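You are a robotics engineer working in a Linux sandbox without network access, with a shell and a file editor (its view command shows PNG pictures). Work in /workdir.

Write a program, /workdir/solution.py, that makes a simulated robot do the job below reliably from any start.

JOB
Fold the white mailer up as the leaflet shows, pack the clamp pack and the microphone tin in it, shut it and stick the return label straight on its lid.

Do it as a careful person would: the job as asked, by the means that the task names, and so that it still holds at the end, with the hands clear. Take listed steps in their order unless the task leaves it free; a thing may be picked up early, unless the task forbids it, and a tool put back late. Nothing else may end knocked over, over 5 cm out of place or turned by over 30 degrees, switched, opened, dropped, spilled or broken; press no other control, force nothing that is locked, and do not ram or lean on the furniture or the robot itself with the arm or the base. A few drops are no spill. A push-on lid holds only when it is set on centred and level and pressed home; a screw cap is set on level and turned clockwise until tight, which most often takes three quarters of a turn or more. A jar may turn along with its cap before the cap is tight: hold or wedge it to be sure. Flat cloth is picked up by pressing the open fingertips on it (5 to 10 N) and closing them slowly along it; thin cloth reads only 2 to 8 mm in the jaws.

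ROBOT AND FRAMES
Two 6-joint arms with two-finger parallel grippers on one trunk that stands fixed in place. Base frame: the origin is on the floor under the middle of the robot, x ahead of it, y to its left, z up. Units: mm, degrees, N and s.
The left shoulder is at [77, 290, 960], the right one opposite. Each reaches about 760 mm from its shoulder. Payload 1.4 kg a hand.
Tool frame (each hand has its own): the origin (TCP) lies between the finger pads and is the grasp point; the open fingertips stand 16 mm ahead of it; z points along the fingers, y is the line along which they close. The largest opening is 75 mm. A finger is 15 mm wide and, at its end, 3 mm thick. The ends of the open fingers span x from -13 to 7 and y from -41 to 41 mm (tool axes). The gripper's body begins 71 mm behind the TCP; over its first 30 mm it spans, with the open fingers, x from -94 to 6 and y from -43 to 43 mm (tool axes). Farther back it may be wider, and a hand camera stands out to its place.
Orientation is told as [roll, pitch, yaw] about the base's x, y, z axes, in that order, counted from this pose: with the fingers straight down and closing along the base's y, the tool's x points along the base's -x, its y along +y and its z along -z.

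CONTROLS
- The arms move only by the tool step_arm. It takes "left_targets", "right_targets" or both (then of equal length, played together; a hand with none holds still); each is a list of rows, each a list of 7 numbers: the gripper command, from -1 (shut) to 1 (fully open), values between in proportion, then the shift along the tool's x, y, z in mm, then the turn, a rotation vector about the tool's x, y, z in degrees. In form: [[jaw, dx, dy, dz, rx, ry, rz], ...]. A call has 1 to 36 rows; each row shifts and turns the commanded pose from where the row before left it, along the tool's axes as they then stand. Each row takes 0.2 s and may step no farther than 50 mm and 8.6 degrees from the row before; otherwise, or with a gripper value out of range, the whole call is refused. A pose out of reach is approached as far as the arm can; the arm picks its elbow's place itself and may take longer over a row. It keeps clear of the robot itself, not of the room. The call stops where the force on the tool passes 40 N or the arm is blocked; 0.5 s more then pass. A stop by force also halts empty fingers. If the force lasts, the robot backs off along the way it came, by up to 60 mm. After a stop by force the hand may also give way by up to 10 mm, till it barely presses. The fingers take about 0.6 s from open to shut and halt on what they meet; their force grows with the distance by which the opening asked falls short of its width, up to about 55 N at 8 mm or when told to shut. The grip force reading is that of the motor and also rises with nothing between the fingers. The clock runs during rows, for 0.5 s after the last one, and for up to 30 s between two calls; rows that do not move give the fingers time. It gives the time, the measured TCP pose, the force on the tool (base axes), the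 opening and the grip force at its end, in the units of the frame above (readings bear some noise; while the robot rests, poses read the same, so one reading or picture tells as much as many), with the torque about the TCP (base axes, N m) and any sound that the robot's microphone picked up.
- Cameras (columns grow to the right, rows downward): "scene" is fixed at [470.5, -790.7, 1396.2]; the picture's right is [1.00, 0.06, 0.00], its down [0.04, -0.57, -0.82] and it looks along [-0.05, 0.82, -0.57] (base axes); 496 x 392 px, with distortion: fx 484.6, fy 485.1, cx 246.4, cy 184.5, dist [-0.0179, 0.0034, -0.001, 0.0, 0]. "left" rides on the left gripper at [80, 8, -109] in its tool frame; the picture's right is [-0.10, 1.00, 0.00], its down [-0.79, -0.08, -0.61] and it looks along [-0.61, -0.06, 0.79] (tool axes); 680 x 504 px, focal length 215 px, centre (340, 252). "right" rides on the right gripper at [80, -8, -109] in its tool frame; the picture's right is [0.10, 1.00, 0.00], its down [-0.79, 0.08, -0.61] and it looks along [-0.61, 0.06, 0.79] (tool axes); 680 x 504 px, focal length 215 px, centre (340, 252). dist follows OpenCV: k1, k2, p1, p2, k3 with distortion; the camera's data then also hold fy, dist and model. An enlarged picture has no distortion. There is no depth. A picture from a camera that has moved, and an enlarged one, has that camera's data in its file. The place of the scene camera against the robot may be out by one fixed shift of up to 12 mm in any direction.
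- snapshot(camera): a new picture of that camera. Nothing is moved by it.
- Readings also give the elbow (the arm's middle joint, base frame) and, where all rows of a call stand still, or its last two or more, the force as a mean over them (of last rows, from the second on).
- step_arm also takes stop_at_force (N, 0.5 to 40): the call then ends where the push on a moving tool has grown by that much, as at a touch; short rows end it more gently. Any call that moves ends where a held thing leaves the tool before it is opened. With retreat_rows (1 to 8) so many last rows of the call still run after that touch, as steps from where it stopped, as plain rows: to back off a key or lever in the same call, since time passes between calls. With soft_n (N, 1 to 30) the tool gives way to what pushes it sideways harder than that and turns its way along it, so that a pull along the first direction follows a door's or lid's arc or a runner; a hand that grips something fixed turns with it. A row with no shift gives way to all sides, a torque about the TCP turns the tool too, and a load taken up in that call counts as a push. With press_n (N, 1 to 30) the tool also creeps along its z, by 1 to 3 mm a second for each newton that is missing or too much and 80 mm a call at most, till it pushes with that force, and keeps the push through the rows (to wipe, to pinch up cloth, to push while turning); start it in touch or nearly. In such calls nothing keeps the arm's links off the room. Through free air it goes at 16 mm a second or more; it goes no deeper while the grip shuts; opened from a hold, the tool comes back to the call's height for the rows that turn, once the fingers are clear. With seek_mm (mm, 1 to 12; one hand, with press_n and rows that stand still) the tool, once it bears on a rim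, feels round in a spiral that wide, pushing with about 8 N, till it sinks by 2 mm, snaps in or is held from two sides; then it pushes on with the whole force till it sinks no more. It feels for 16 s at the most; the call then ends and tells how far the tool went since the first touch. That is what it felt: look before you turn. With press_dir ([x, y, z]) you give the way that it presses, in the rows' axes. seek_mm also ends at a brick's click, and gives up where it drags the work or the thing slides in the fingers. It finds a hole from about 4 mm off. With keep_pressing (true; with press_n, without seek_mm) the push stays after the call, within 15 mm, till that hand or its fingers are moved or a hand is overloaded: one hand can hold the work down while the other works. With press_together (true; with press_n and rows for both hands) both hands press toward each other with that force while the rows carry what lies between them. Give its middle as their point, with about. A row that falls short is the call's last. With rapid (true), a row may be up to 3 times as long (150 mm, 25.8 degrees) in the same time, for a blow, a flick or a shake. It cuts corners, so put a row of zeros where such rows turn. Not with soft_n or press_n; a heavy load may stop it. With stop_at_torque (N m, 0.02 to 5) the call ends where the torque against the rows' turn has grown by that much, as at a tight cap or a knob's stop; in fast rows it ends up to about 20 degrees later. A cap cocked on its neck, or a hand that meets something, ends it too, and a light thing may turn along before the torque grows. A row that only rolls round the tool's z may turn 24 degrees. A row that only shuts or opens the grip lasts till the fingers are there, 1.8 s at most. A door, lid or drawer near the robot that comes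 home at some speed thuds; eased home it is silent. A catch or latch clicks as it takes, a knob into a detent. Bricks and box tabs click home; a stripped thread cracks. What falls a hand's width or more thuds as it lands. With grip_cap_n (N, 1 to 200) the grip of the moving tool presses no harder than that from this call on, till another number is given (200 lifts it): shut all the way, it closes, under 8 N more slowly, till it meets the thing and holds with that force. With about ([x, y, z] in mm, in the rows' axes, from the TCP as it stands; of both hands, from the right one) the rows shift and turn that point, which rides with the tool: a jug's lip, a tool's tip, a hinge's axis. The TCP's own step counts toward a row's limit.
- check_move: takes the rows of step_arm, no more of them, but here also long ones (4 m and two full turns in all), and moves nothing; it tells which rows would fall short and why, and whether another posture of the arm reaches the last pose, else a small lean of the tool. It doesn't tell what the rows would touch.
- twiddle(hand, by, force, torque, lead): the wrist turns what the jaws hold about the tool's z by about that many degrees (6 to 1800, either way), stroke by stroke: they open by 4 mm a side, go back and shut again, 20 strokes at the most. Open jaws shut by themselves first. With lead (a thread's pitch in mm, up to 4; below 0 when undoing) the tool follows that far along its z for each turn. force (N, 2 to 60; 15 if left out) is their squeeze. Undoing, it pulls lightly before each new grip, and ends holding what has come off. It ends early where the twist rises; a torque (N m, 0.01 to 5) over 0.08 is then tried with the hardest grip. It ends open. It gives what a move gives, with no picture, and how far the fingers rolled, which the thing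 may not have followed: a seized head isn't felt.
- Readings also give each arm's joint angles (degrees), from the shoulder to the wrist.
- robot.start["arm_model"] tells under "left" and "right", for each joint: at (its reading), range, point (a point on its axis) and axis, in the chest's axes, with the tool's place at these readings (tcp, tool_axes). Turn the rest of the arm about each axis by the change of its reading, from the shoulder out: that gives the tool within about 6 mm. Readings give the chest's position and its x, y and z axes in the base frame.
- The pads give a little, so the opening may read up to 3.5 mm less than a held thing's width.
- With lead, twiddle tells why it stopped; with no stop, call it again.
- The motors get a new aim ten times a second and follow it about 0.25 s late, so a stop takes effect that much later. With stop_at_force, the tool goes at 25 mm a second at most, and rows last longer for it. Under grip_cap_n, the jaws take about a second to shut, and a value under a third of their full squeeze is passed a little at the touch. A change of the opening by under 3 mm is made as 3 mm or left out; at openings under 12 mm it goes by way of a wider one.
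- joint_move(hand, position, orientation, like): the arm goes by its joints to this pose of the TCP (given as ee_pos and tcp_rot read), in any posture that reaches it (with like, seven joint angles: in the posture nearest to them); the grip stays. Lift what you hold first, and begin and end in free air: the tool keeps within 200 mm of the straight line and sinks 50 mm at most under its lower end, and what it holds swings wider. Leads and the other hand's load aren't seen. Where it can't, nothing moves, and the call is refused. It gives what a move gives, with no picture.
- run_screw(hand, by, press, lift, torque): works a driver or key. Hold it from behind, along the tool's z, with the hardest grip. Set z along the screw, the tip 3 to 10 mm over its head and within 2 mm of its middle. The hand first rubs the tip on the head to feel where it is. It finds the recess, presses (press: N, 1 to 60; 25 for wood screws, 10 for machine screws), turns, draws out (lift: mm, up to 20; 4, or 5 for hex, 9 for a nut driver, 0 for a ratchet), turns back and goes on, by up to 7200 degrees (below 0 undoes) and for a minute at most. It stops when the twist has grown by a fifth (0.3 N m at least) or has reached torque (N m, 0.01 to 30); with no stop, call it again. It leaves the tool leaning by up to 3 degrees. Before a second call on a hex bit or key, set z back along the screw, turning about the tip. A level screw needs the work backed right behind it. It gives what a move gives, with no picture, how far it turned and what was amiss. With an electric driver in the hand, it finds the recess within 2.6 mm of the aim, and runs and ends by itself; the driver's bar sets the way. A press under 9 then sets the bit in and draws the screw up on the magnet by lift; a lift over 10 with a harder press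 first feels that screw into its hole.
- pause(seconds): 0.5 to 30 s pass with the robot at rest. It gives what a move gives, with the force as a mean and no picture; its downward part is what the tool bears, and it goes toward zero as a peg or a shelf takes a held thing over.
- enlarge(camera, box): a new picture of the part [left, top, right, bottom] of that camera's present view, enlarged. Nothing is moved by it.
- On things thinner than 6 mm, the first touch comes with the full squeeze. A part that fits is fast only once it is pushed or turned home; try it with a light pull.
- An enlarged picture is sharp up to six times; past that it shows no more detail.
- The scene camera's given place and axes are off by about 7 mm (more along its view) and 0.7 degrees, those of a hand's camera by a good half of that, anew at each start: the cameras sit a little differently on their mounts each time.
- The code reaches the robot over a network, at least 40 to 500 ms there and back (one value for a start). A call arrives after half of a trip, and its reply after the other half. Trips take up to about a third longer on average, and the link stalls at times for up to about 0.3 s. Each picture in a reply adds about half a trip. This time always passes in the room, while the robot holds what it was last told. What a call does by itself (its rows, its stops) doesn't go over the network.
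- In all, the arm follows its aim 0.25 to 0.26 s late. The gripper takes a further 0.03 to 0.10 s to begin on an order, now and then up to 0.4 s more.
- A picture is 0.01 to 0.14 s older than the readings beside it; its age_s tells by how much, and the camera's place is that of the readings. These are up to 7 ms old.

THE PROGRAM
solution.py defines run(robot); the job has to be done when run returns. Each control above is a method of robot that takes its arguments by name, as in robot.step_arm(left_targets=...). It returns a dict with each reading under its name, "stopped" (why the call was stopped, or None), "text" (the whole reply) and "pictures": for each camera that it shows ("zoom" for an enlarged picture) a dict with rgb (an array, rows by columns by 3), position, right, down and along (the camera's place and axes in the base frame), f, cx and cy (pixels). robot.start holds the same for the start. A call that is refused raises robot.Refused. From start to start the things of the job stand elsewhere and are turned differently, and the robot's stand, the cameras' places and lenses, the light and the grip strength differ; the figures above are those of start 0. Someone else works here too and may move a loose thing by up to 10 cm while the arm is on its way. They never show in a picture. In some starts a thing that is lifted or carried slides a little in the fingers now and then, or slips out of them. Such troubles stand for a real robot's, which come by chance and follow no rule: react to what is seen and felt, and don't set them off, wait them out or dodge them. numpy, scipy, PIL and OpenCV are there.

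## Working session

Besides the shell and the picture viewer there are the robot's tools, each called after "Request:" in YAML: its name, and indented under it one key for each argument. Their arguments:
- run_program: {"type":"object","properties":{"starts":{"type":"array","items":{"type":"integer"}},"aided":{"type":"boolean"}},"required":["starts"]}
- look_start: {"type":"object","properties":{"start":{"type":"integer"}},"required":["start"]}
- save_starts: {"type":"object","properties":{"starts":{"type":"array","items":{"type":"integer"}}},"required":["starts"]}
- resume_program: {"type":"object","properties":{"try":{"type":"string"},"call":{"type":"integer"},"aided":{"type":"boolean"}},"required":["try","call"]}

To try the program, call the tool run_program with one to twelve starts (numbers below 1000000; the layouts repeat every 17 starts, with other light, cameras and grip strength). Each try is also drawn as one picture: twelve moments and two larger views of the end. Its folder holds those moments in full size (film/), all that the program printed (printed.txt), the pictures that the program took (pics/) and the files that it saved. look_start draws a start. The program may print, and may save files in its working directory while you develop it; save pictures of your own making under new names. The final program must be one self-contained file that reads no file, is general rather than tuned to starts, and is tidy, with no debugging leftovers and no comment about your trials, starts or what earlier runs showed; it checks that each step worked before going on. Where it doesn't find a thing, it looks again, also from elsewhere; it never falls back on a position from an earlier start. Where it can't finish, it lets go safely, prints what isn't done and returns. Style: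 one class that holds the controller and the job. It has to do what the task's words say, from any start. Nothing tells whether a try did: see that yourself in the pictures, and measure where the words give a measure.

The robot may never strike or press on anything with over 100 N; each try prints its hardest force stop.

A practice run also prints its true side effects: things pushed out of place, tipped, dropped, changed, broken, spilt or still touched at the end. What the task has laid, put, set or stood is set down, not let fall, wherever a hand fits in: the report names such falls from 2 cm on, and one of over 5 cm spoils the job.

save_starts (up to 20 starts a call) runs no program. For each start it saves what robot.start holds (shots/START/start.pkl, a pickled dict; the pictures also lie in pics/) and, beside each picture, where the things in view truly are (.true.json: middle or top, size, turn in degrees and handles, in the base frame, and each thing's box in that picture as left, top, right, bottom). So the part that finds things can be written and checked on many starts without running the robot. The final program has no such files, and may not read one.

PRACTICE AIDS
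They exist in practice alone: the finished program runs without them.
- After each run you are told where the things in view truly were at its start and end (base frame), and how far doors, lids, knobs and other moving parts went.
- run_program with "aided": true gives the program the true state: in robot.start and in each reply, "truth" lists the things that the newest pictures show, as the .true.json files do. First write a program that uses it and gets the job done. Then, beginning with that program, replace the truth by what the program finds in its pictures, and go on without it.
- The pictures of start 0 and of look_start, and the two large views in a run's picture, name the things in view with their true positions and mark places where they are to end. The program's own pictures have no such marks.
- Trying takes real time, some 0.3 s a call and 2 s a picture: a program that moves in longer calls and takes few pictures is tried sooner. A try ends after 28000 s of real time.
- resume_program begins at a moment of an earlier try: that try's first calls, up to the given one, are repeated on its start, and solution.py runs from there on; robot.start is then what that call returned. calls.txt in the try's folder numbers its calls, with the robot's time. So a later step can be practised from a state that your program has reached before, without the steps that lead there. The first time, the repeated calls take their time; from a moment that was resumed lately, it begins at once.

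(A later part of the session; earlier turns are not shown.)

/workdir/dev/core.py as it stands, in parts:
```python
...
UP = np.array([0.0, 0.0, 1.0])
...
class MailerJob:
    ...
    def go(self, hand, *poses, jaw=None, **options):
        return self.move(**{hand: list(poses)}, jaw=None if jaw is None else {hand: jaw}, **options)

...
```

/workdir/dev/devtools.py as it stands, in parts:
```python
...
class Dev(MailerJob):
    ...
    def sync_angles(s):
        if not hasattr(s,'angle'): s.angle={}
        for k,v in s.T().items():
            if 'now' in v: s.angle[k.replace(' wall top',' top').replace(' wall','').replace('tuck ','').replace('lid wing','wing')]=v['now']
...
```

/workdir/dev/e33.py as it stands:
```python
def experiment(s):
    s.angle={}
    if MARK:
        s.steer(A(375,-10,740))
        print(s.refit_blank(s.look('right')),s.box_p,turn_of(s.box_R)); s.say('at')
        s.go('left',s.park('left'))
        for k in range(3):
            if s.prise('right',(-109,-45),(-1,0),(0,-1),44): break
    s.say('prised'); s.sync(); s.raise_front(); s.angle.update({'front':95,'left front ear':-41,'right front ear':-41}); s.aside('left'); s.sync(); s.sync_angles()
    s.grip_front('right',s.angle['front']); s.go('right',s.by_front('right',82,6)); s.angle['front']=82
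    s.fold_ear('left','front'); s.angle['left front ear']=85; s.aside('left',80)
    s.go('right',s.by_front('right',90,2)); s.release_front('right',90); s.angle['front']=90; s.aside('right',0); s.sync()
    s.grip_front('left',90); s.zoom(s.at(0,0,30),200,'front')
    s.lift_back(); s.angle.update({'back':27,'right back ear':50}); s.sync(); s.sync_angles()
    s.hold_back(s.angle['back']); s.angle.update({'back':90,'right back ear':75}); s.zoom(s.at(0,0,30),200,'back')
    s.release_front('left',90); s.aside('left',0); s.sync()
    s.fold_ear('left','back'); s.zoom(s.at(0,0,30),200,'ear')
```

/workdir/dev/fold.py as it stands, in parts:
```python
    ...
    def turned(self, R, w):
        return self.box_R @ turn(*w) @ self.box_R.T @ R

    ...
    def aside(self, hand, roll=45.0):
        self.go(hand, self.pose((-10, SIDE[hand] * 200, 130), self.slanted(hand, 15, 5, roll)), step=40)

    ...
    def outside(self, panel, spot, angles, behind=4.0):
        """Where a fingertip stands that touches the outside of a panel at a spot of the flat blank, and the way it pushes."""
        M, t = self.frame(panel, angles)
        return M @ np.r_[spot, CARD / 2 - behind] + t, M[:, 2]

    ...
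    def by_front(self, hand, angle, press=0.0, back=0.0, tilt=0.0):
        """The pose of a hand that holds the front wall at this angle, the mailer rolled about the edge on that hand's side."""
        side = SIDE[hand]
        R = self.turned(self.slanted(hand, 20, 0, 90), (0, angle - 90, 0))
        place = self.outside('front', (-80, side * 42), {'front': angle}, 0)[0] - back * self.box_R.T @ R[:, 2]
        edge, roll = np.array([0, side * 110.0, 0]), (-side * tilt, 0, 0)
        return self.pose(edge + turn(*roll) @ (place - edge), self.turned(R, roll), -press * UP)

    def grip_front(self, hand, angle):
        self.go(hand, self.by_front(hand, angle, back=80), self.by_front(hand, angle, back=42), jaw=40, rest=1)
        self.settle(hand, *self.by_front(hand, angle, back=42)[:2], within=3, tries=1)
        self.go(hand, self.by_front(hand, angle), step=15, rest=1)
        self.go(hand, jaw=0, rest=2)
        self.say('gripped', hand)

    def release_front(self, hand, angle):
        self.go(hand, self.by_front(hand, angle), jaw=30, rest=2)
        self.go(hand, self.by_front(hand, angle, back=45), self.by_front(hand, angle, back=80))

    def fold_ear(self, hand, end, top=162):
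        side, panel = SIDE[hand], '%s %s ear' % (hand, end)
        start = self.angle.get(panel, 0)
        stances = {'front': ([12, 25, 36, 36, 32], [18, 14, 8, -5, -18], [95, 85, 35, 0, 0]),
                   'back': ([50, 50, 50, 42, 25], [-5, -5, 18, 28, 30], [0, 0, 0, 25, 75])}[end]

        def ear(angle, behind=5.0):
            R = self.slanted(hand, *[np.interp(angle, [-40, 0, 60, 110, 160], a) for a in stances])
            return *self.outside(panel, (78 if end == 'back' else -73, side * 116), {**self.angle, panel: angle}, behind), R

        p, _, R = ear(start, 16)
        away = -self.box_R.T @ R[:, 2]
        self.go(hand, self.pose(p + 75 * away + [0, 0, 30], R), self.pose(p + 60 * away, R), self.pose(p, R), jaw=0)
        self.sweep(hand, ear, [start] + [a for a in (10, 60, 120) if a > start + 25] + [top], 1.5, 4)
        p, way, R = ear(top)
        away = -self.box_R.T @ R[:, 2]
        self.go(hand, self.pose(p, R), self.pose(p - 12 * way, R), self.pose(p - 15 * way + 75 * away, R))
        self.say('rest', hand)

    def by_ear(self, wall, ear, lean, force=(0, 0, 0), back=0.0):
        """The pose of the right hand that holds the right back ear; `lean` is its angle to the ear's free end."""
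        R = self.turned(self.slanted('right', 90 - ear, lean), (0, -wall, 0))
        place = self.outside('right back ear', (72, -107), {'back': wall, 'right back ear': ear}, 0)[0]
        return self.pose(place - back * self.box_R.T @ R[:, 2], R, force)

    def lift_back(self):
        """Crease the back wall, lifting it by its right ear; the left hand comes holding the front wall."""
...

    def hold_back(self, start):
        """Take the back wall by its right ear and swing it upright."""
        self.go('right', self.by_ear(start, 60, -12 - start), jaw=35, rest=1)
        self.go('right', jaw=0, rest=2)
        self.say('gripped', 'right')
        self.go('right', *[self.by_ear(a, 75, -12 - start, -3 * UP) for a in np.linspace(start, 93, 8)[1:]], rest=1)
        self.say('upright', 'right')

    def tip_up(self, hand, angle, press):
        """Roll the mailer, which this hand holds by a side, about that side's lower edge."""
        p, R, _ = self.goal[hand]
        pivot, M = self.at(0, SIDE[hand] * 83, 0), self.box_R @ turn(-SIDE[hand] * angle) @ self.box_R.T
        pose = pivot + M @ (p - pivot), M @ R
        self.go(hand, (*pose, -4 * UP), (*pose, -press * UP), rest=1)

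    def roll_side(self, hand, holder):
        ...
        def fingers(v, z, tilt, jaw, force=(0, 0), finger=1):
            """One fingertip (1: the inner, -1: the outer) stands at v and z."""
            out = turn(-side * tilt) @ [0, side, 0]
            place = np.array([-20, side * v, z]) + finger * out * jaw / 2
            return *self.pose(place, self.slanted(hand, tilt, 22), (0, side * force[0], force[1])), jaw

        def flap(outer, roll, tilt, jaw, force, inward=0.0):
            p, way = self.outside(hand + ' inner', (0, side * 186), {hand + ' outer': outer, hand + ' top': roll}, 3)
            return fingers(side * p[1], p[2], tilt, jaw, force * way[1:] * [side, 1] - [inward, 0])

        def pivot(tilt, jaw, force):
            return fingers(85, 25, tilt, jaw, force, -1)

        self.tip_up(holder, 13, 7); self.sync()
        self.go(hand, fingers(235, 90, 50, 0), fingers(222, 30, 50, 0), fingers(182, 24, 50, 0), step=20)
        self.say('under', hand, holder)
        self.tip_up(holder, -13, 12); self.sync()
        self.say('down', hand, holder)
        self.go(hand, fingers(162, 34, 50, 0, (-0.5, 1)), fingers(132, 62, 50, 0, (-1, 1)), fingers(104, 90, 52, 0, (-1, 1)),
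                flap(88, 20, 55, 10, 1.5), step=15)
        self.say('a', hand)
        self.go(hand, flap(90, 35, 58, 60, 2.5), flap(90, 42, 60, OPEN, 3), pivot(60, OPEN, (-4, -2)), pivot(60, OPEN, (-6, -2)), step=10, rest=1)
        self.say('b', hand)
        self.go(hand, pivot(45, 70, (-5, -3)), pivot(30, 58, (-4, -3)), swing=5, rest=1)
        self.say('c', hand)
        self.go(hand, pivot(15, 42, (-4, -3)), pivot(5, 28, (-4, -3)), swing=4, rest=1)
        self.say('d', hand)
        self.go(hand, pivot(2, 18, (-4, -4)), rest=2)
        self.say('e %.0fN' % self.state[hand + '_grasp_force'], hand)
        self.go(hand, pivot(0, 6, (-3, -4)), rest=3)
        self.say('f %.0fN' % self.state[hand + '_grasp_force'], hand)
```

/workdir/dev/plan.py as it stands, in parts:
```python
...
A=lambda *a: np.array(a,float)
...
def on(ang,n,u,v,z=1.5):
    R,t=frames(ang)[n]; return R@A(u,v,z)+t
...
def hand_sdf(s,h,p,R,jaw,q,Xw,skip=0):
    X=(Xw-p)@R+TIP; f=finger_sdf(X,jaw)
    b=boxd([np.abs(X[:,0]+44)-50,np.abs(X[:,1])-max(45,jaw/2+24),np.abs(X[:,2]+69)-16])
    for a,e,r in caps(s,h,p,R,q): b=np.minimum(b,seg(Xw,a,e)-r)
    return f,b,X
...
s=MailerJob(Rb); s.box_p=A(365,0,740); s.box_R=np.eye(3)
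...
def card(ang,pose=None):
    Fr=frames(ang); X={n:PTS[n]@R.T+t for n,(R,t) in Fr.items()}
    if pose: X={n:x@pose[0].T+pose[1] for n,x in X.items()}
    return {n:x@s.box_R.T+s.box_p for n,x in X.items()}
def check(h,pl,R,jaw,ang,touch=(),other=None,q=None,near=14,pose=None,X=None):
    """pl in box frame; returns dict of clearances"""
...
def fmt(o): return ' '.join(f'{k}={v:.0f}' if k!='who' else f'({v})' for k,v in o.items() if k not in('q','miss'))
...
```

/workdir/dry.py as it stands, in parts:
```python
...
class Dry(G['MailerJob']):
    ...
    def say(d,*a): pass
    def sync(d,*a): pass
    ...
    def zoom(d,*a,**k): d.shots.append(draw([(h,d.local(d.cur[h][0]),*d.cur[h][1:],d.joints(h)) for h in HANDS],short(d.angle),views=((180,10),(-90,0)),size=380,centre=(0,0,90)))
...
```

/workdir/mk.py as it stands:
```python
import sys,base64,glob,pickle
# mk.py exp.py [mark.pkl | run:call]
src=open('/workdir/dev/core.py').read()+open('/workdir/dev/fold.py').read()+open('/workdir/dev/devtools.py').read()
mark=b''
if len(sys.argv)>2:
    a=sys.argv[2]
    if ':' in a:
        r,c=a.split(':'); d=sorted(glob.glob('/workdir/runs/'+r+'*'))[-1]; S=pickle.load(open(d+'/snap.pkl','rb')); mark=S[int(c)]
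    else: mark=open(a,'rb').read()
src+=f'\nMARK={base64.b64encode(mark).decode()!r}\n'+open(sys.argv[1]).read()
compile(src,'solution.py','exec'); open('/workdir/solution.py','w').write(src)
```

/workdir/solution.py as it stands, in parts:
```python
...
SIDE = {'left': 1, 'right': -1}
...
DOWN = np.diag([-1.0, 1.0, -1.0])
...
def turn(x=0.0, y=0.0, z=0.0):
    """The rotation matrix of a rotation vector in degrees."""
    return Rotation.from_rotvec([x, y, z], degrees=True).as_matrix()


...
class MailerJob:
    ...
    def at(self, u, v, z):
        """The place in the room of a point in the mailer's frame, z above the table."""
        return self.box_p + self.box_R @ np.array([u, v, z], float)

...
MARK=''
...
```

```bash
cd /workdir; cat > tmp/p4.py <<'E'
exec(open('/workdir/dev/plan.py').read())
import itertools
s.box_p=A(365,-10,740)
def slanted(h,o,b,r): return turn(-SIDE[h]*o)@turn(y=-b)@turn(z=-SIDE[h]*r)@DOWN
for B in (45,60):
  for phi in (0,30,60,90,120,160):
    ang={'F':90,'B':B,'LFe':85,'RFe':-41,'RBe':75,'LBe':phi}; X=card(ang); pl=on(ang,'LBe',78,116,-3.5); out=[]
    ear=X['LBe']; far=ear[np.linalg.norm(ear-s.at(*pl),axis=1)>14]; q=None
    for o,b,r in itertools.product((25,35,45,52),(0,12,25,35),(0,30,60,90)):
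        R=slanted('left',o,b,r); c=check('left',pl,R,0,ang,touch=('LBe',),X=X,q=q)
        if c['miss']>1: c=check('left',pl,R,0,ang,touch=('LBe',),X=X)
        if c['miss']<1: q=c['q']
        e=hand_sdf(s,'left',s.at(*pl),R,0,None,far)[0].min()-1.5
        out.append((min(c['card'],c['joint']+5,c['board'],c['table']+8,e*3+6,20),o,b,r,e,fmt(c)))
    out.sort(reverse=True); print(B,phi,pl,[(int(x[0]),)+x[1:4] for x in out[:9]])
E
python3 tmp/p4.py; grep -h -A6 "def ear" runs/037*/solution.py | head -12; grep -v '^ *!' runs/037*/printed.txt | cut -c1-190 | grep -i "sweep\|rest" | tail -12
```

```text
45 0 [ 73.7 116.   16.8] [(16, 25, 35, 90), (15, 35, 35, 60), (14, 35, 35, 90), (12, 25, 35, 60), (12, 35, 25, 90), (11, 25, 25, 90), (11, 35, 25, 60), (10, 45, 35, 60), (10, 45, 35, 90)]
45 30 [ 60.5 113.7  30. ] [(7, 25, 35, 60), (5, 25, 35, 90), (3, 35, 35, 60), (3, 35, 35, 90), (2, 52, 25, 0), (2, 52, 12, 0), (2, 52, 0, 0), (1, 45, 35, 90), (1, 25, 25, 90)]
45 60 [ 49.9 102.3  40.6] [(19, 52, 12, 0), (18, 52, 0, 0), (15, 52, 25, 0), (14, 45, 25, 0), (14, 45, 0, 0), (14, 45, 12, 0), (13, 52, 0, 30), (12, 52, 12, 30), (11, 52, 25, 30)]
45 90 [44.8 85.  45.8] [(20, 52, 35, 30), (20, 52, 25, 30), (20, 52, 25, 0), (20, 52, 12, 0), (20, 45, 25, 0), (20, 45, 12, 0), (20, 35, 25, 0), (20, 35, 12, 0), (19, 45, 35, 30)]
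45 120 [46.4 66.3 44.1] [(20, 52, 35, 30), (20, 52, 35, 0), (20, 52, 25, 90), (20, 52, 25, 60), (20, 52, 25, 30), (20, 52, 25, 0), (20, 52, 12, 90), (20, 52, 12, 60), (20, 52, 12, 0)]
45 160 [58.2 47.9 32.3] [(17, 25, 25, 0), (17, 25, 25, 30), (16, 35, 25, 30), (16, 35, 25, 0), (16, 25, 35, 30), (16, 35, 35, 30), (16, 45, 25, 30), (16, 25, 35, 0), (16, 45, 35, 30)]
60 0 [ 69. 116.  22.] [(12, 45, 35, 90), (10, 25, 35, 90), (10, 35, 35, 90), (9, 52, 35, 90), (5, 35, 35, 60), (5, 25, 35, 60), (4, 45, 25, 90), (4, 52, 25, 90), (4, 35, 25, 90)]
60 30 [ 52.9 113.7  31.4] [(4, 52, 0, 30), (1, 52, 35, 0), (0, 52, 0, 0), (0, 52, 25, 0), (0, 52, 12, 0), (0, 52, 12, 30), (0, 45, 0, 30), (0, 25, 35, 90), (0, 35, 35, 90)]
60 60 [ 39.9 102.3  38.9] [(18, 52, 12, 30), (16, 52, 12, 0), (16, 52, 25, 0), (15, 52, 35, 0), (14, 52, 25, 30), (14, 45, 12, 30), (12, 45, 12, 0), (11, 45, 35, 0), (11, 45, 25, 0)]
60 90 [33.5 85.  42.5] [(20, 52, 35, 30), (20, 52, 35, 0), (20, 52, 25, 30), (20, 52, 25, 0), (20, 45, 35, 0), (20, 45, 25, 0), (20, 35, 35, 0), (20, 35, 25, 0), (19, 45, 25, 30)]
60 120 [35.5 66.3 41.4] [(20, 52, 25, 30), (20, 52, 25, 0), (20, 52, 12, 90), (20, 52, 12, 60), (20, 45, 35, 30), (20, 45, 25, 30), (20, 45, 25, 0), (20, 35, 25, 0), (20, 25, 35, 0)]
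60 160 [50.  47.9 33. ] [(17, 25, 35, 30), (17, 35, 35, 30), (17, 25, 35, 0), (16, 45, 35, 30), (16, 25, 35, 60), (16, 25, 25, 60), (16, 52, 35, 30), (16, 35, 35, 0), (15, 35, 35, 60)]
        def ear(angle, behind=5.0):
            if end == 'front':
                R = self.slanted(hand, 36, np.interp(angle, [0, 60, 160], [12, 8, -18]), np.interp(angle, [0, 100], [85, 0]))
            else:
                R = self.slanted(hand, 52 - angle / 12, 5 + angle / 6, angle / 4)
            return *self.outside(panel, (80 if end == 'back' else -78, side * 114), {**self.angle, panel: angle}, behind), R

--
        def ear(angle, force=(0, 0, 0), rise=0.0):
            place = self.outside(panel, (70, SIDE[hand] * 111), {'back': angle, panel: 87}, 0)[0]
            R = self.slanted(hand, 0, angle - 51 + rise / 5)
            return self.pose(place - rise * self.box_R.T @ R[:, 2], R, force)
```

```bash
cd /workdir; python3 - <<'E'
s=open('dev/fold.py').read()
s=s.replace("'back': ([50, 50, 50, 42, 25], [-5, -5, 18, 28, 30], [0, 0, 0, 25, 75])","'back': ([52, 52, 48, 43, 35], [5, 5, 15, 23, 30], [0, 0, 10, 25, 30])")
a=s.index("    def hold_back("); b=s.index("    def tip_up(")
s=s[:a]+'''    def hold_back(self, start):
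        """Take the back wall by its right ear again, with the hand set to swing it upright."""
        self.lean = -14 - start
        self.go('right', self.by_ear(start, 60, self.lean), jaw=35, rest=1)
        self.go('right', jaw=0, rest=2)
        self.say('gripped', 'right')

    def swing_back(self, start, end):
        self.go('right', *[self.by_ear(a, 80, self.lean, -3 * UP) for a in np.linspace(start, end, 6)[1:]], rest=1)
        self.say('swung', 'right')

'''+s[b:]
s=s.replace("place = self.outside('front', (-80, side * 42)","place = self.outside('front', (-80, side * 48)").replace("self.turned(self.slanted(hand, 20, 0, 90), (0, angle - 90, 0))","self.turned(self.slanted(hand, 24, 0, 90), (0, angle - 90, 0))")
open('dev/fold.py','w').write(s)
s=open('dev/e33.py').read()
s=s[:s.index("    s.hold_back(")]+'''    s.hold_back(s.angle['back']); s.swing_back(s.angle['back'],46); s.angle.update({'back':46,'right back ear':75}); s.zoom(s.at(0,0,30),200,'back')
    s.release_front('left',90); s.aside('left',0); s.sync()
    s.fold_ear('left','back'); s.angle['left back ear']=85; s.swing_back(46,92); s.angle['back']=90; s.zoom(s.at(0,0,30),200,'ear')
'''
open('dev/e33.py','w').write(s)
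E
python3 dry.py dev/e33.py 375 -10 0; python3 mk.py dev/e33.py tmp/cal0.pkl
```

```text
1 __init__:14 ljoint=13
2 __init__:14 rjoint=11
12 raise_front:537 rarm=12
13 raise_front:537 rarm=8
14 raise_front:537 rarm=6
19 raise_front:541 rarm=8
21 raise_front lift:455 larm=5
42 lift_back:597 rjoint=12
46 lift_back:604 rjoint=12
49 hold_back:613 rbody:Rw=-0
60 swing_back:618 rbody:F=9
calls 60
```

Request:
resume_program:
  try: "009_start0"
  call: 35
  aided: true

```text
start 0: the program ran to its end; ended at 184 s after 61 calls; force stops 0; side effects: ml box front is still touched; ml box right back ear is still touched; picture: runs/057_start0/film.png
truly, at the start (base frame, mm): white mailer middle [432.0, -7.0, 741.0], turned -121.0 degrees; clamp pack middle [454.0, 276.0, 752.0], turned -25.0 degrees; white mailer inside top [435.0, -9.0, 743.0], turned -121.0 degrees; microphone tin middle [500.0, 360.0, 752.0], turned -29.0 degrees; return label middle [460.0, -315.0, 815.0], turned -101.0 degrees; white mailer left front ear middle [417.0, 122.0, 741.0], turned to -0.0 degrees (shut 90.0, open 0.0); white mailer front wall middle [364.0, 35.0, 741.0], turned to 0.0 degrees (shut 90.0, open 0.0); white mailer right front ear middle [312.0, -54.0, 741.0], turned to -0.0 degrees (shut 90.0, open 0.0); white mailer right wall top middle [358.0, -130.0, 741.0], turned to -0.0 degrees (shut 90.0, open 0.0); white mailer right inner wall middle [342.0, -156.0, 741.0], turned to -0.0 degrees (shut 90.0, open 0.0); white mailer left outer wall middle [490.0, 89.0, 741.0], turned to -0.0 degrees (shut 90.0, open 0.0); white mailer right outer wall middle [374.0, -103.0, 741.0], turned to -0.0 degrees (shut 90.0, open 0.0); white mailer left wall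 top middle [506.0, 117.0, 741.0], turned to -0.0 degrees (shut 90.0, open 0.0); white mailer left inner wall middle [522.0, 143.0, 741.0], turned to -0.0 degrees (shut 90.0, open 0.0); white mailer right back ear middle [446.0, -135.0, 741.0], turned to 0.0 degrees (shut 90.0, open 0.0); loan tray middle [477.0, 318.0, 744.0], turned -29.0 degrees
truly, at the end (base frame, mm): white mailer middle [417.0, -10.0, 743.0], turned -93.0 degrees; clamp pack middle [454.0, 276.0, 752.0], turned -25.0 degrees; white mailer inside top [421.0, -10.0, 745.0], turned -93.0 degrees; microphone tin middle [500.0, 360.0, 752.0], turned -29.0 degrees; return label middle [460.0, -315.0, 815.0], turned -101.0 degrees; white mailer right back ear middle [490.0, -102.0, 767.0], turned to 69.1 degrees (shut 90.0, open 0.0); white mailer left front ear middle [392.0, 73.0, 770.0], turned to 85.0 degrees (shut 90.0, open 0.0); white mailer front wall middle [365.0, -7.0, 770.0], turned to 90.3 degrees (shut 90.0, open 0.0); white mailer right outer wall middle [411.0, -122.0, 743.0], turned to 1.0 degrees (shut 90.0, open 0.0); white mailer left outer wall middle [423.0, 102.0, 744.0], turned to 0.7 degrees (shut 90.0, open 0.0); white mailer right lid wing middle [570.0, -111.0, 749.0], turned to 0.1 degrees (shut 90.0, open 0.0); white mailer right wall top middle [409.0, -154.0, 744.0], turned to 0.0 degrees (shut 90.0, open 0.0); white mailer back wall middle [497.0, -14.0, 746.0], turned to 0.4 degrees (shut 90.0, open 0.0); white mailer left wall top middle [425.0, 134.0, 744.0], turned to 1.2 degrees (shut 90.0, open 0.0); white mailer right inner wall middle [407.0, -185.0, 744.0], turned to 0.0 degrees (shut 90.0, open 0.0); white mailer lid middle [575.0, -19.0, 750.0], turned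 to 0.7 degrees (shut 90.0, open 0.0)
truly, parts that move: white mailer left front ear turns from 90 (shut) to 0 (open) degrees: -0 at the start, -78.9 to 164.1 on the way, 85 at the end; white mailer front wall turns from 90 (shut) to 0 (open) degrees: 0 at the start, 0 to 161.4 on the way, 90.3 at the end; white mailer right front ear turns from 90 (shut) to 0 (open) degrees: -0 at the start, -78.9 to -0 on the way, -43.3 at the end; white mailer right wall top turns from 90 (shut) to 0 (open) degrees: -0 at the start, -0 to -0 on the way, 0 at the end; white mailer right inner wall turns from 90 (shut) to 0 (open) degrees: -0 at the start, -0 to -0 on the way, 0 at the end; white mailer left outer wall turns from 90 (shut) to 0 (open) degrees: -0 at the start, -0 to 13.8 on the way, 0.7 at the end; white mailer right outer wall turns from 90 (shut) to 0 (open) degrees: -0 at the start, -0 to 1 on the way, 1 at the end; white mailer left wall top turns from 90 (shut) to 0 (open) degrees: -0 at the start, -0 to 1.4 on the way, 1.2 at the end
 lag 2 R(-38.3,-41.4,43.7) d(1,1,-2) r(-0,0,0) F(-6,-1,3) w0 F=110 |box 0,0,1 y0 t0
 59 sweep 138 4.5N lag 3 R(-24.4,-41.2,34.9) d(2,1,-2) r(0,0,0) F(-5,-0,3) w0 F=134 RBe=1 |box 0,0,1 y0 t0
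 60 flat 7 R(-22.8,-41.7,33.9) d(1,2,-1) r(0,0,0) F(-5,-0,4) w0 F=136 LFe=-2 RFe=-2 RBe=1 |box 0,0,1 y0 t0
 61 flat 10 R(-20.7,-42.1,31.4) d(-0,2,1) r(1,0,0) F(-7,-0,8) w0 F=139 LFe=-9 RFe=-9 RBe=1 |box 0,0,1 y0 t0
 62 flat 14 R(-18.7,-42.8,28.6) d(0,3,1) r(1,1,1) F(-9,-2,11) w0 F=143 LFe=-18 RFe=-18 RBe=1 |box 0,0,1 y0 t0
 63 flat 17 R(-16.7,-43.1,25.1) d(0,3,2) r(1,0,1) F(-10,-1,14) w0 F=148 LFe=-31 RFe=-31 RBe=1 |box 0,0,1 y0 t0
 64 flat 21 R(-13.9,-43.3,18.0) d(-0,3,5) r(1,1,1) F(-8,0,14) w0 F=159 LFe=-69 RFe=-69 RBe=1 |box 0,0,1 y0 t0
 65 flat 24 R(-14.6,-43.7,14.6) d(4,4,2) r(1,-0,0) F(-7,0,24) w0 F=161 LFe=-78 RFe=-78 RBe=1 |box 0,0,1 y0 t0
 66 flat R(-14.5,-43.7,14.5) d(4,4,2) r(1,-0,0) F(-8,0,24) w0 F=161 LFe=-79 RFe=-79 RBe=1 |box 0,0,1 y0 t0
 69 rest R(-68.8,-42.8,94.3) d(2,2,6) r(0,-0,-0) F(0,-1,-1) w0 F=95 LFe=-43 RFe=-43 |box 0,0,1 y0 t0
 74 gripped R(-47.6,-46.0,33.9) d(-1,-2,-4) r(-1,0,-0) F(-0,-1,1) w2 F=95 LFe=-43 RFe=-43 RBe=1 |box 3,0,2 y0 t0
 77 sweep 10 1.5N lag -6 L(-48.9,110.2,27.6) d(-4,6,-4) r(1,2,1) F(-4,1,2) w0 F=82 LFe=29 RFe=-43 RBe=1 |box 5,-1,2 y-1 t0
 78 sweep 60 1.0N lag -2 L(-28.7,98.3,30.8) d(3,4,-4) r(0,-0,0) F(-4,1,1) w0 F=82 LFe=66 RFe=-43 RBe=1 |box 5,-1,2 y-1 t0
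 79 sweep 120 0.6N lag 3 L(-20.5,68.9,29.2) d(-1,-3,-2) r(-1,1,-0) F(-2,1,1) w0 F=82 LFe=113 RFe=-43 |box 5,-1,2 y-1 t0
 80 sweep 162 1.2N lag 1 L(-37.5,46.9,28.6) d(-1,0,-3) r(-0,0,-0) F(-2,1,1) w0 F=82 LFe=164 RFe=-43 |box 5,-1,2 y-1 t0
 81 rest L(-4.0,85.1,81.4) d(3,5,6) r(-0,-1,-0) F(6,-1,-2) w0 F=82 LFe=86 RFe=-43 RBe=1 |box 5,-1,2 y-1 t0
 90 gripped L(-51.2,47.3,33.5) d(-0,1,-3) r(0,0,0) F(-2,1,-0) w2 F=89 LFe=85 RFe=-43 |box 4,-1,2 y0 t0
 92 tilted L(-49.8,58.2,43.5) d(-2,1,3) r(-1,0,0) F(3,-2,0) w2 F=92 LFe=85 RFe=-43 LBe=8 Lo=14 Lt=1 Li=1 |box 4,2,28 y0 t16
 94 astride R(72.9,-102.2,44.3) d(1,2,4) r(1,-0,-0) F(-2,-1,0) w50 F=92 LFe=85 RBe=1 Lo=14 Lt=1 Li=1 |box 4,2,28 y0 t16
 95 pinched R(71.4,-94.2,59.1) d(3,-4,-1) r(-2,-1,-0) F(-0,0,-0) w2 F=89 LFe=85 RBe=28 Lo=12 Lt=1 Li=1 |box 4,3,23 y-1 t14
 96 down L(-47.1,44.4,33.2) d(-4,4,-3) r(2,1,0) F(-2,2,3) w2 R(75.4,-91.8,29.4) d(-3,3,-3) r(-1,1,-0) F(-4,-3,1) w2 F=90 lid=1 LFe=85 RBe=69 Lo=1 Ro=1 Lt=1 |box 8,-4,3 y0 t2
ERR a pose is out of reach ['experiment:772', 'lift_back:604', 'go:203', 'move:688', 'move:178']
```

```bash
cd /workdir
cat > dev/e34.py <<'E'
def experiment(s):
    s.angle={'front':95,'left front ear':-43,'right front ear':-43}
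    s.box_p,s.box_R=A(358,-10,740),np.eye(3); s.go('right',s.by_front('right',90,1),step=10,rest=1); s.sync(); print(s.box_p)
    s.go('right',s.by_front('right',82,6)); s.angle['front']=82
    s.fold_ear('left','front'); s.angle['left front ear']=85; s.aside('left',80)
    s.go('right',s.by_front('right',90,2)); s.release_front('right',90); s.angle['front']=90; s.aside('right',0); s.sync()
    s.grip_front('left',90)
    s.lift_back(); s.angle.update({'back':27,'right back ear':50}); s.sync(); s.sync_angles()
    s.hold_back(s.angle['back']); s.swing_back(s.angle['back'],46); s.angle.update({'back':46,'right back ear':75}); s.zoom(s.at(0,0,30),200,'back')
    s.release_front('left',90); s.aside('left',0); s.sync()
    s.fold_ear('left','back'); s.angle['left back ear']=85; s.swing_back(46,92); s.angle['back']=90; s.zoom(s.at(0,0,30),200,'ear')
E
python3 mk.py dev/e34.py 057:74
```

```text
(no output)
```

Request:
resume_program:
  try: "057_start0"
  call: 74
  aided: true

```text
start 0: the program ran to its end; ended at 220 s after 39 calls; force stops 0; side effects: ml box right back ear is still touched; picture: runs/058_start0/film.png
truly, at the start (base frame, mm): white mailer middle [432.0, -7.0, 741.0], turned -121.0 degrees; clamp pack middle [454.0, 276.0, 752.0], turned -25.0 degrees; white mailer inside top [435.0, -9.0, 743.0], turned -121.0 degrees; microphone tin middle [500.0, 360.0, 752.0], turned -29.0 degrees; return label middle [460.0, -315.0, 815.0], turned -101.0 degrees; white mailer left front ear middle [417.0, 122.0, 741.0], turned to -0.0 degrees (shut 90.0, open 0.0); white mailer front wall middle [364.0, 35.0, 741.0], turned to 0.0 degrees (shut 90.0, open 0.0); white mailer right front ear middle [312.0, -54.0, 741.0],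 turned to -0.0 degrees (shut 90.0, open 0.0); white mailer right wall top middle [358.0, -130.0, 741.0], turned to -0.0 degrees (shut 90.0, open 0.0); white mailer right inner wall middle [342.0, -156.0, 741.0], turned to -0.0 degrees (shut 90.0, open 0.0); white mailer left outer wall middle [490.0, 89.0, 741.0], turned to -0.0 degrees (shut 90.0, open 0.0); white mailer right outer wall middle [374.0, -103.0, 741.0], turned to -0.0 degrees (shut 90.0, open 0.0); white mailer left wall top middle [506.0, 117.0, 741.0], turned to -0.0 degrees (shut 90.0, open 0.0); white mailer left inner wall middle [522.0, 143.0, 741.0], turned to -0.0 degrees (shut 90.0, open 0.0); white mailer right back ear middle [446.0, -135.0, 741.0], turned to 0.0 degrees (shut 90.0, open 0.0); loan tray middle [477.0, 318.0, 744.0], turned -29.0 degrees
truly, at the end (base frame, mm): white mailer middle [386.0, -7.0, 741.0], turned -89.0 degrees; clamp pack middle [454.0, 276.0, 752.0], turned -25.0 degrees; white mailer inside top [390.0, -7.0, 743.0], turned -89.0 degrees; microphone tin middle [500.0, 360.0, 752.0], turned -29.0 degrees; return label middle [460.0, -315.0, 815.0], turned -101.0 degrees; white mailer right back ear middle [416.0, -90.0, 768.0], turned to 80.7 degrees (shut 90.0, open 0.0); white mailer right outer wall middle [387.0, -119.0, 742.0], turned to 0.7 degrees (shut 90.0, open 0.0); white mailer left lid wing middle [435.0, 86.0, 849.0], turned to 1.3 degrees (shut 90.0, open 0.0); white mailer right wall top middle [388.0, -151.0, 742.0], turned to 0.0 degrees (shut 90.0, open 0.0); white mailer right front ear middle [320.0, -104.0, 768.0], turned to -43.2 degrees (shut 90.0, open 0.0); white mailer left back ear middle [414.0, 77.0, 768.0], turned to 81.3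 degrees (shut 90.0, open 0.0); white mailer right lid wing middle [437.0, -99.0, 849.0], turned to 0.4 degrees (shut 90.0, open 0.0); white mailer left front ear middle [356.0, 75.0, 769.0], turned to 83.0 degrees (shut 90.0, open 0.0); white mailer right inner wall middle [388.0, -182.0, 743.0], turned to 0.0 degrees (shut 90.0, open 0.0); white mailer back wall middle [437.0, -7.0, 770.0], turned to 90.8 degrees (shut 90.0, open 0.0); white mailer lid middle [436.0, -7.0, 848.0], turned to 0.3 degrees (shut 90.0, open 0.0)
truly, parts that move: white mailer left front ear turns from 90 (shut) to 0 (open) degrees: -0 at the start, -78.9 to 160.4 on the way, 83 at the end; white mailer front wall turns from 90 (shut) to 0 (open) degrees: 0 at the start, 0 to 161.4 on the way, 89.4 at the end; white mailer right front ear turns from 90 (shut) to 0 (open) degrees: -0 at the start, -78.9 to -0 on the way, -43.2 at the end; white mailer right wall top turns from 90 (shut) to 0 (open) degrees: -0 at the start, -0 to -0 on the way, 0 at the end; white mailer right inner wall turns from 90 (shut) to 0 (open) degrees: -0 at the start, -0 to -0 on the way, 0 at the end; white mailer left outer wall turns from 90 (shut) to 0 (open) degrees: -0 at the start, -0.3 to 12.1 on the way, 0 at the end; white mailer right outer wall turns from 90 (shut) to 0 (open) degrees: -0 at the start, -0 to 3.2 on the way, 0.7 at the end; white mailer left wall top turns from 90 (shut) to 0 (open) degrees: -0 at the start, -0 to 2.6 on the way, 1 at the end
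[375.5  -7.7 740. ]
 78 sweep 10 1.5N lag -4 L(-50.3,112.0,26.8) d(-3,4,-4) r(1,1,1) F(-3,0,-0) w0 F=83 LFe=28 RFe=-43 RBe=1 |box 2,-1,2 y-1 t0
 79 sweep 60 1.1N lag -2 L(-28.5,98.3,29.6) d(3,4,-3) r(0,0,0) F(-4,2,1) w0 F=83 LFe=66 RFe=-43 RBe=1 |box 2,-2,2 y-1 t0
 80 sweep 120 0.8N lag 2 L(-21.0,67.9,29.1) d(-0,-2,-2) r(-1,0,-0) F(-3,2,2) w0 F=83 LFe=113 RFe=-43 |box 2,-2,2 y-1 t0
 81 sweep 162 1.1N lag 1 L(-37.7,47.5,26.8) d(-1,-0,-2) r(-0,0,-0) F(-3,1,0) w0 F=83 LFe=160 RFe=-43 |box 2,-2,2 y-1 t0
 82 rest L(-5.5,86.5,82.8) d(4,3,5) r(-0,-1,-0) F(-0,-1,-1) w0 F=83 LFe=84 RFe=-43 RBe=1 |box 2,-2,2 y-1 t0
 91 gripped L(-53.3,47.3,31.9) d(2,1,-2) r(-0,-0,0) F(-1,2,1) w2 F=90 LFe=83 RFe=-43 |box 1,-0,2 y0 t0
 92 tilted L(-51.7,58.4,44.6) d(0,1,2) r(-1,-0,-0) F(2,-2,-0) w2 F=92 LFe=83 RFe=-43 LBe=6 Lo=12 Lt=3 Li=1 |box 2,4,30 y0 t16
 94 astride R(75.3,-102.3,48.8) d(-1,2,-1) r(0,1,-0) F(6,-1,-0) w50 F=92 LFe=83 RBe=1 Lo=12 Lt=3 Li=1 |box 2,4,30 y0 t16
 95 pinched R(72.3,-92.9,60.7) d(2,-5,-3) r(-3,-1,0) F(-1,0,0) w2 F=89 LFe=83 RBe=28 Lo=10 Lt=2 Li=1 |box 2,6,25 y0 t13
 96 down L(-49.2,43.0,32.2) d(-2,5,-2) r(1,0,0) F(-3,2,3) w2 R(76.5,-93.0,29.3) d(-4,4,-2) r(-0,1,-0) F(-4,-2,1) w2 F=90 lid=1 LFe=83 RBe=70 Ro=1 Lt=1 |box 6,-4,3 y0 t1
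 97 lifted R(40.1,-83.0,34.4) d(-3,3,-2) r(-0,-0,1) F(3,-0,3) w2 F=89 B=62 LFe=83 RFe=-43 RBe=91 Ro=1 Lt=1 |box 5,-4,2 y0 t0
 99 rest R(61.5,-94.2,34.0) d(-3,1,-2) r(0,1,0) F(-2,-0,1) w35 F=90 B=26 LFe=83 RFe=-43 RBe=49 Ro=1 Lt=1 |box 4,-4,2 y0 t0
101 gripped R(59.7,-94.2,33.9) d(-0,1,-2) r(1,0,0) F(-6,-0,0) w2 F=90 B=26 LFe=83 RBe=61 Ro=1 Lt=1 |box 0,0,2 y0 t0
102 swung R(47.4,-84.7,36.0) d(-1,-0,-1) r(-0,-0,-0) F(3,0,3) w2 F=89 B=45 LFe=83 RFe=-43 RBe=80 Ro=1 Lt=1 |box 1,-0,2 y0 t0
108 sweep 60 1.5N lag -0 L(46.5,102.0,38.1) d(3,0,2) r(1,-1,0) F(3,2,-2) w0 B=45 LFe=83 LBe=39 RBe=84 Ro=3 Lt=1 Li=1 Lw=1 |box -5,-4,6 y3 t3
109 sweep 120 1.4N lag -0 L(45.8,68.2,38.1) d(-0,-2,6) r(-1,-1,-1) F(1,0,0) w0 B=45 LFe=83 LBe=114 RBe=80 Ro=1 Lt=1 Lw=1 |box -1,-2,1 y0 t0
110 sweep 162 1.2N lag 2 L(56.2,50.0,30.7) d(2,-3,1) r(-0,-0,-1) F(-3,2,2) w0 B=45 LFe=83 LBe=156 RBe=80 Ro=1 Lt=1 Lw=1 |box -1,-2,1 y0 t0
111 rest L(12.0,85.2,93.5) d(-1,4,1) r(0,0,-0) F(5,-2,-1) w0 B=45 LFe=83 RFe=-43 LBe=82 RBe=80 Ro=1 Lt=1 |box -1,-2,1 y0 t0
112 swung R(23.5,-84.2,23.3) d(1,-1,-2) r(-0,-1,0) F(-1,-1,6) w2 B=91 LFe=83 RFe=-43 LBe=81 RBe=81 Ro=1 Lw=1 |box 1,0,1 y1 t0
```

```bash
cd /workdir
python3 - <<'E'
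s=open('dev/fold.py').read()
s=s.replace("self.tip_up(holder, 13, 7)","self.tip_up(holder, 13, 4)").replace("self.tip_up(holder, -13, 12)","self.tip_up(holder, -14, 7)").replace("self.slanted(hand, tilt, 22)","self.slanted(hand, tilt, 27)").replace("(*pose, -4 * UP), (*pose, -press * UP)","(*pose, -3 * UP), (*pose, -press * UP)")
open('dev/fold.py','w').write(s)
E
cat > dev/e35.py <<'E'
def experiment(s):
    s.angle.update({'back':90,'front':90,'left back ear':85,'left front ear':85}); s.sync()
    if not MARK: s.lean=-40; s.swing_back(46,92)
    s.roll_side('left','right'); s.zoom(s.at(0,70,40),110,'f')
E
sed -i 's/^    s.angle.update({.back.:90/    s.angle=getattr(s,"angle",{}); &/; s/; *    s.angle.update/; s.angle.update/' dev/e35.py; python3 dry.py dev/e35.py 385 -10 0; python3 mk.py dev/e35.py 058:112
```

```text
1 __init__:14 ljoint=13
2 __init__:14 rjoint=11
3 swing_back:618 rbody:F=5
4 roll_side tip_up:626 rbody:F=11 rtable=13
6 roll_side tip_up:626 rbody:F=5
calls 12
```

Request:
resume_program:
  try: "058_start0"
  call: 112
  aided: true

```text
start 0: the program ran to its end; ended at 240 s after 10 calls; force stops 0; side effects: ml box left front ear is still touched; ml box right back ear is still touched; picture: runs/059_start0/film.png
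truly, at the start (base frame, mm): white mailer middle [432.0, -7.0, 741.0], turned -121.0 degrees; clamp pack middle [454.0, 276.0, 752.0], turned -25.0 degrees; white mailer inside top [435.0, -9.0, 743.0], turned -121.0 degrees; microphone tin middle [500.0, 360.0, 752.0], turned -29.0 degrees; return label middle [460.0, -315.0, 815.0], turned -101.0 degrees; white mailer left front ear middle [417.0, 122.0, 741.0], turned to -0.0 degrees (shut 90.0, open 0.0); white mailer front wall middle [364.0, 35.0, 741.0], turned to 0.0 degrees (shut 90.0, open 0.0); white mailer right front ear middle [312.0, -54.0, 741.0], turned to -0.0 degrees (shut 90.0, open 0.0); white mailer right wall top middle [358.0, -130.0, 741.0], turned to -0.0 degrees (shut 90.0, open 0.0); white mailer right inner wall middle [342.0, -156.0, 741.0], turned to -0.0 degrees (shut 90.0, open 0.0); white mailer left outer wall middle [490.0, 89.0, 741.0], turned to -0.0 degrees (shut 90.0, open 0.0); white mailer right outer wall middle [374.0, -103.0, 741.0], turned to -0.0 degrees (shut 90.0, open 0.0); white mailer left wall top middle [506.0, 117.0, 741.0], turned to -0.0 degrees (shut 90.0, open 0.0); white mailer left inner wall middle [522.0, 143.0, 741.0], turned to -0.0 degrees (shut 90.0, open 0.0); white mailer right back ear middle [446.0, -135.0, 741.0], turned to 0.0 degrees (shut 90.0, open 0.0); loan tray middle [477.0, 318.0, 744.0], turned -29.0 degrees
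truly, at the end (base frame, mm): white mailer middle [384.0, -12.0, 741.0], turned -86.0 degrees; clamp pack middle [454.0, 276.0, 752.0], turned -25.0 degrees; white mailer inside top [388.0, -11.0, 743.0], turned -86.0 degrees; microphone tin middle [500.0, 360.0, 752.0], turned -29.0 degrees; return label middle [460.0, -315.0, 815.0], turned -101.0 degrees; white mailer left front ear middle [349.0, 62.0, 769.0], turned to 98.6 degrees (shut 90.0, open 0.0); white mailer right back ear middle [419.0, -91.0, 768.0], turned to 85.4 degrees (shut 90.0, open 0.0); white mailer right outer wall middle [393.0, -123.0, 742.0], turned to 0.7 degrees (shut 90.0, open 0.0); white mailer left back ear middle [406.0, 73.0, 768.0], turned to 81.4 degrees (shut 90.0, open 0.0); white mailer left outer wall middle [376.0, 100.0, 743.0], turned to 3.9 degrees (shut 90.0, open 0.0); white mailer right wall top middle [395.0, -155.0, 742.0], turned to 0.0 degrees (shut 90.0, open 0.0); white mailer left wall top middle [373.0, 131.0, 748.0], turned to 36.9 degrees (shut 90.0, open 0.0); white mailer right front ear middle [324.0, -113.0, 768.0], turned to -43.3 degrees (shut 90.0, open 0.0); white mailer front wall middle [332.0, -16.0, 770.0], turned to 89.0 degrees (shut 90.0, open 0.0); white mailer right lid wing middle [440.0, -100.0, 849.0], turned to 0.4 degrees (shut 90.0, open 0.0); white mailer back wall middle [435.0, -8.0, 770.0], turned to 90.9 degrees (shut 90.0, open 0.0)
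truly, parts that move: white mailer left front ear turns from 90 (shut) to 0 (open) degrees: -0 at the start, -43.3 to 160.4 on the way, 98.6 at the end; white mailer front wall turns from 90 (shut) to 0 (open) degrees: 0 at the start, 0 to 94.7 on the way, 89 at the end; white mailer right front ear turns from 90 (shut) to 0 (open) degrees: -0 at the start, -43.5 to -0 on the way, -43.3 at the end; white mailer right wall top turns from 90 (shut) to 0 (open) degrees: -0 at the start, -0 to -0 on the way, 0 at the end; white mailer right inner wall turns from 90 (shut) to 0 (open) degrees: -0 at the start, -0 to -0 on the way, 0 at the end; white mailer left outer wall turns from 90 (shut) to 0 (open) degrees: -0 at the start, -0.3 to 12.1 on the way, 3.9 at the end; white mailer right outer wall turns from 90 (shut) to 0 (open) degrees: -0 at the start, -0 to 11.4 on the way, 0.7 at the end; white mailer left wall top turns from 90 (shut) to 0 (open) degrees: -0 at the start, -0 to 36.9 on the way, 36.9 at the end
114 under L(-19.0,181.8,25.7) d(-1,0,-2) r(0,1,0) F(0,2,2) w0 R(21.3,-88.5,21.9) d(0,1,-2) r(1,-0,-0) F(-0,1,8) w2 F=92 B=91 RFe=-44 RBe=80 Ro=11 Lt=1 Li=1 |box 0,0,18 y0 t11
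115 down L(-20.3,180.9,24.6) d(-2,-1,-1) r(-0,0,-0) F(-0,1,2) w0 R(19.9,-83.4,22.0) d(-0,-1,-1) r(-1,0,0) F(-1,-2,8) w2 F=92 B=92 RFe=-43 RBe=81 Lo=12 Ro=1 Lt=9 Li=8 |box 0,0,2 y0 t0
116 a L(-24.3,73.4,101.1) d(4,4,-2) r(0,0,1) F(-2,1,1) w10 F=91 B=91 LFe=83 RFe=-43 LBe=81 RBe=82 Ro=1 Lw=1 |box -0,-1,1 y0 t0
117 b L(-30.0,57.7,57.3) d(10,9,0) r(1,-1,2) F(-1,1,2) w75 F=91 B=91 LFe=102 RFe=-43 LBe=81 RBe=82 Lo=4 Ro=1 Lw=1 |box -0,-1,1 y0 t0
118 c L(-31.6,51.5,34.0) d(12,8,6) r(1,-2,1) F(0,1,-1) w58 F=90 B=91 LFe=101 RFe=-43 LBe=81 RBe=82 Lo=4 Ro=1 |box -0,-2,1 y0 t0
119 d L(-22.6,52.5,28.6) d(3,19,-2) r(4,-0,1) F(-2,3,0) w28 F=89 B=91 LFe=117 RFe=-43 LBe=81 RBe=82 Lo=4 Ro=1 |box -0,-2,1 y1 t0
120 e 0N L(-22.7,57.6,26.5) d(3,18,-1) r(5,-1,1) F(-2,2,2) w18 F=87 B=91 LFe=115 RFe=-43 LBe=81 RBe=83 Lo=4 Ro=1 Lt=37 |box -1,-2,1 y1 t0
121 f 0N L(-24.5,67.5,23.7) d(5,14,1) r(3,-1,1) F(-0,1,1) w7 F=89 B=91 LFe=99 RFe=-43 LBe=81 RBe=85 Lo=4 Ro=1 Lt=37 |box -4,-5,1 y3 t0
```

```bash
cd /workdir
python3 - <<'E'
s=open('dev/fold.py').read()
s=s.replace("top=162):","top=180):").replace("for a in (10, 60, 120) if","for a in (10, 60, 120, 160) if")
s=s.replace("""        self.say('a', hand)
""","""        self.say('a', hand)
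        if holder == 'right':
            self.go(holder, self.turned_about_back(91))
""")
s=s.replace("""        if holder == 'right':
            self.go(holder, self.turned_about_back(91))
""","""        if holder == 'right':
            self.go(holder, self.by_ear(92, 80, self.lean, -7 * UP))
""")
open('dev/fold.py','w').write(s)
s=open('dev/e34.py').read()
s=s.replace("s.swing_back(46,92); s.angle['back']=90; s.zoom(s.at(0,0,30),200,'ear')","s.swing_back(46,85); s.angle['back']=90; s.sync()\n    s.roll_side('left','right'); s.zoom(s.at(0,70,40),110,'f')").replace("s.by_front('right',90,2)); s.release_front('right',90); s.angle['front']=90","s.by_front('right',88,2)); s.release_front('right',88); s.angle['front']=88").replace("; s.zoom(s.at(0,0,30),200,'back')","")
open('dev/e34.py','w').write(s)
E
python3 mk.py dev/e34.py 057:74
```

```text
(no output)
```

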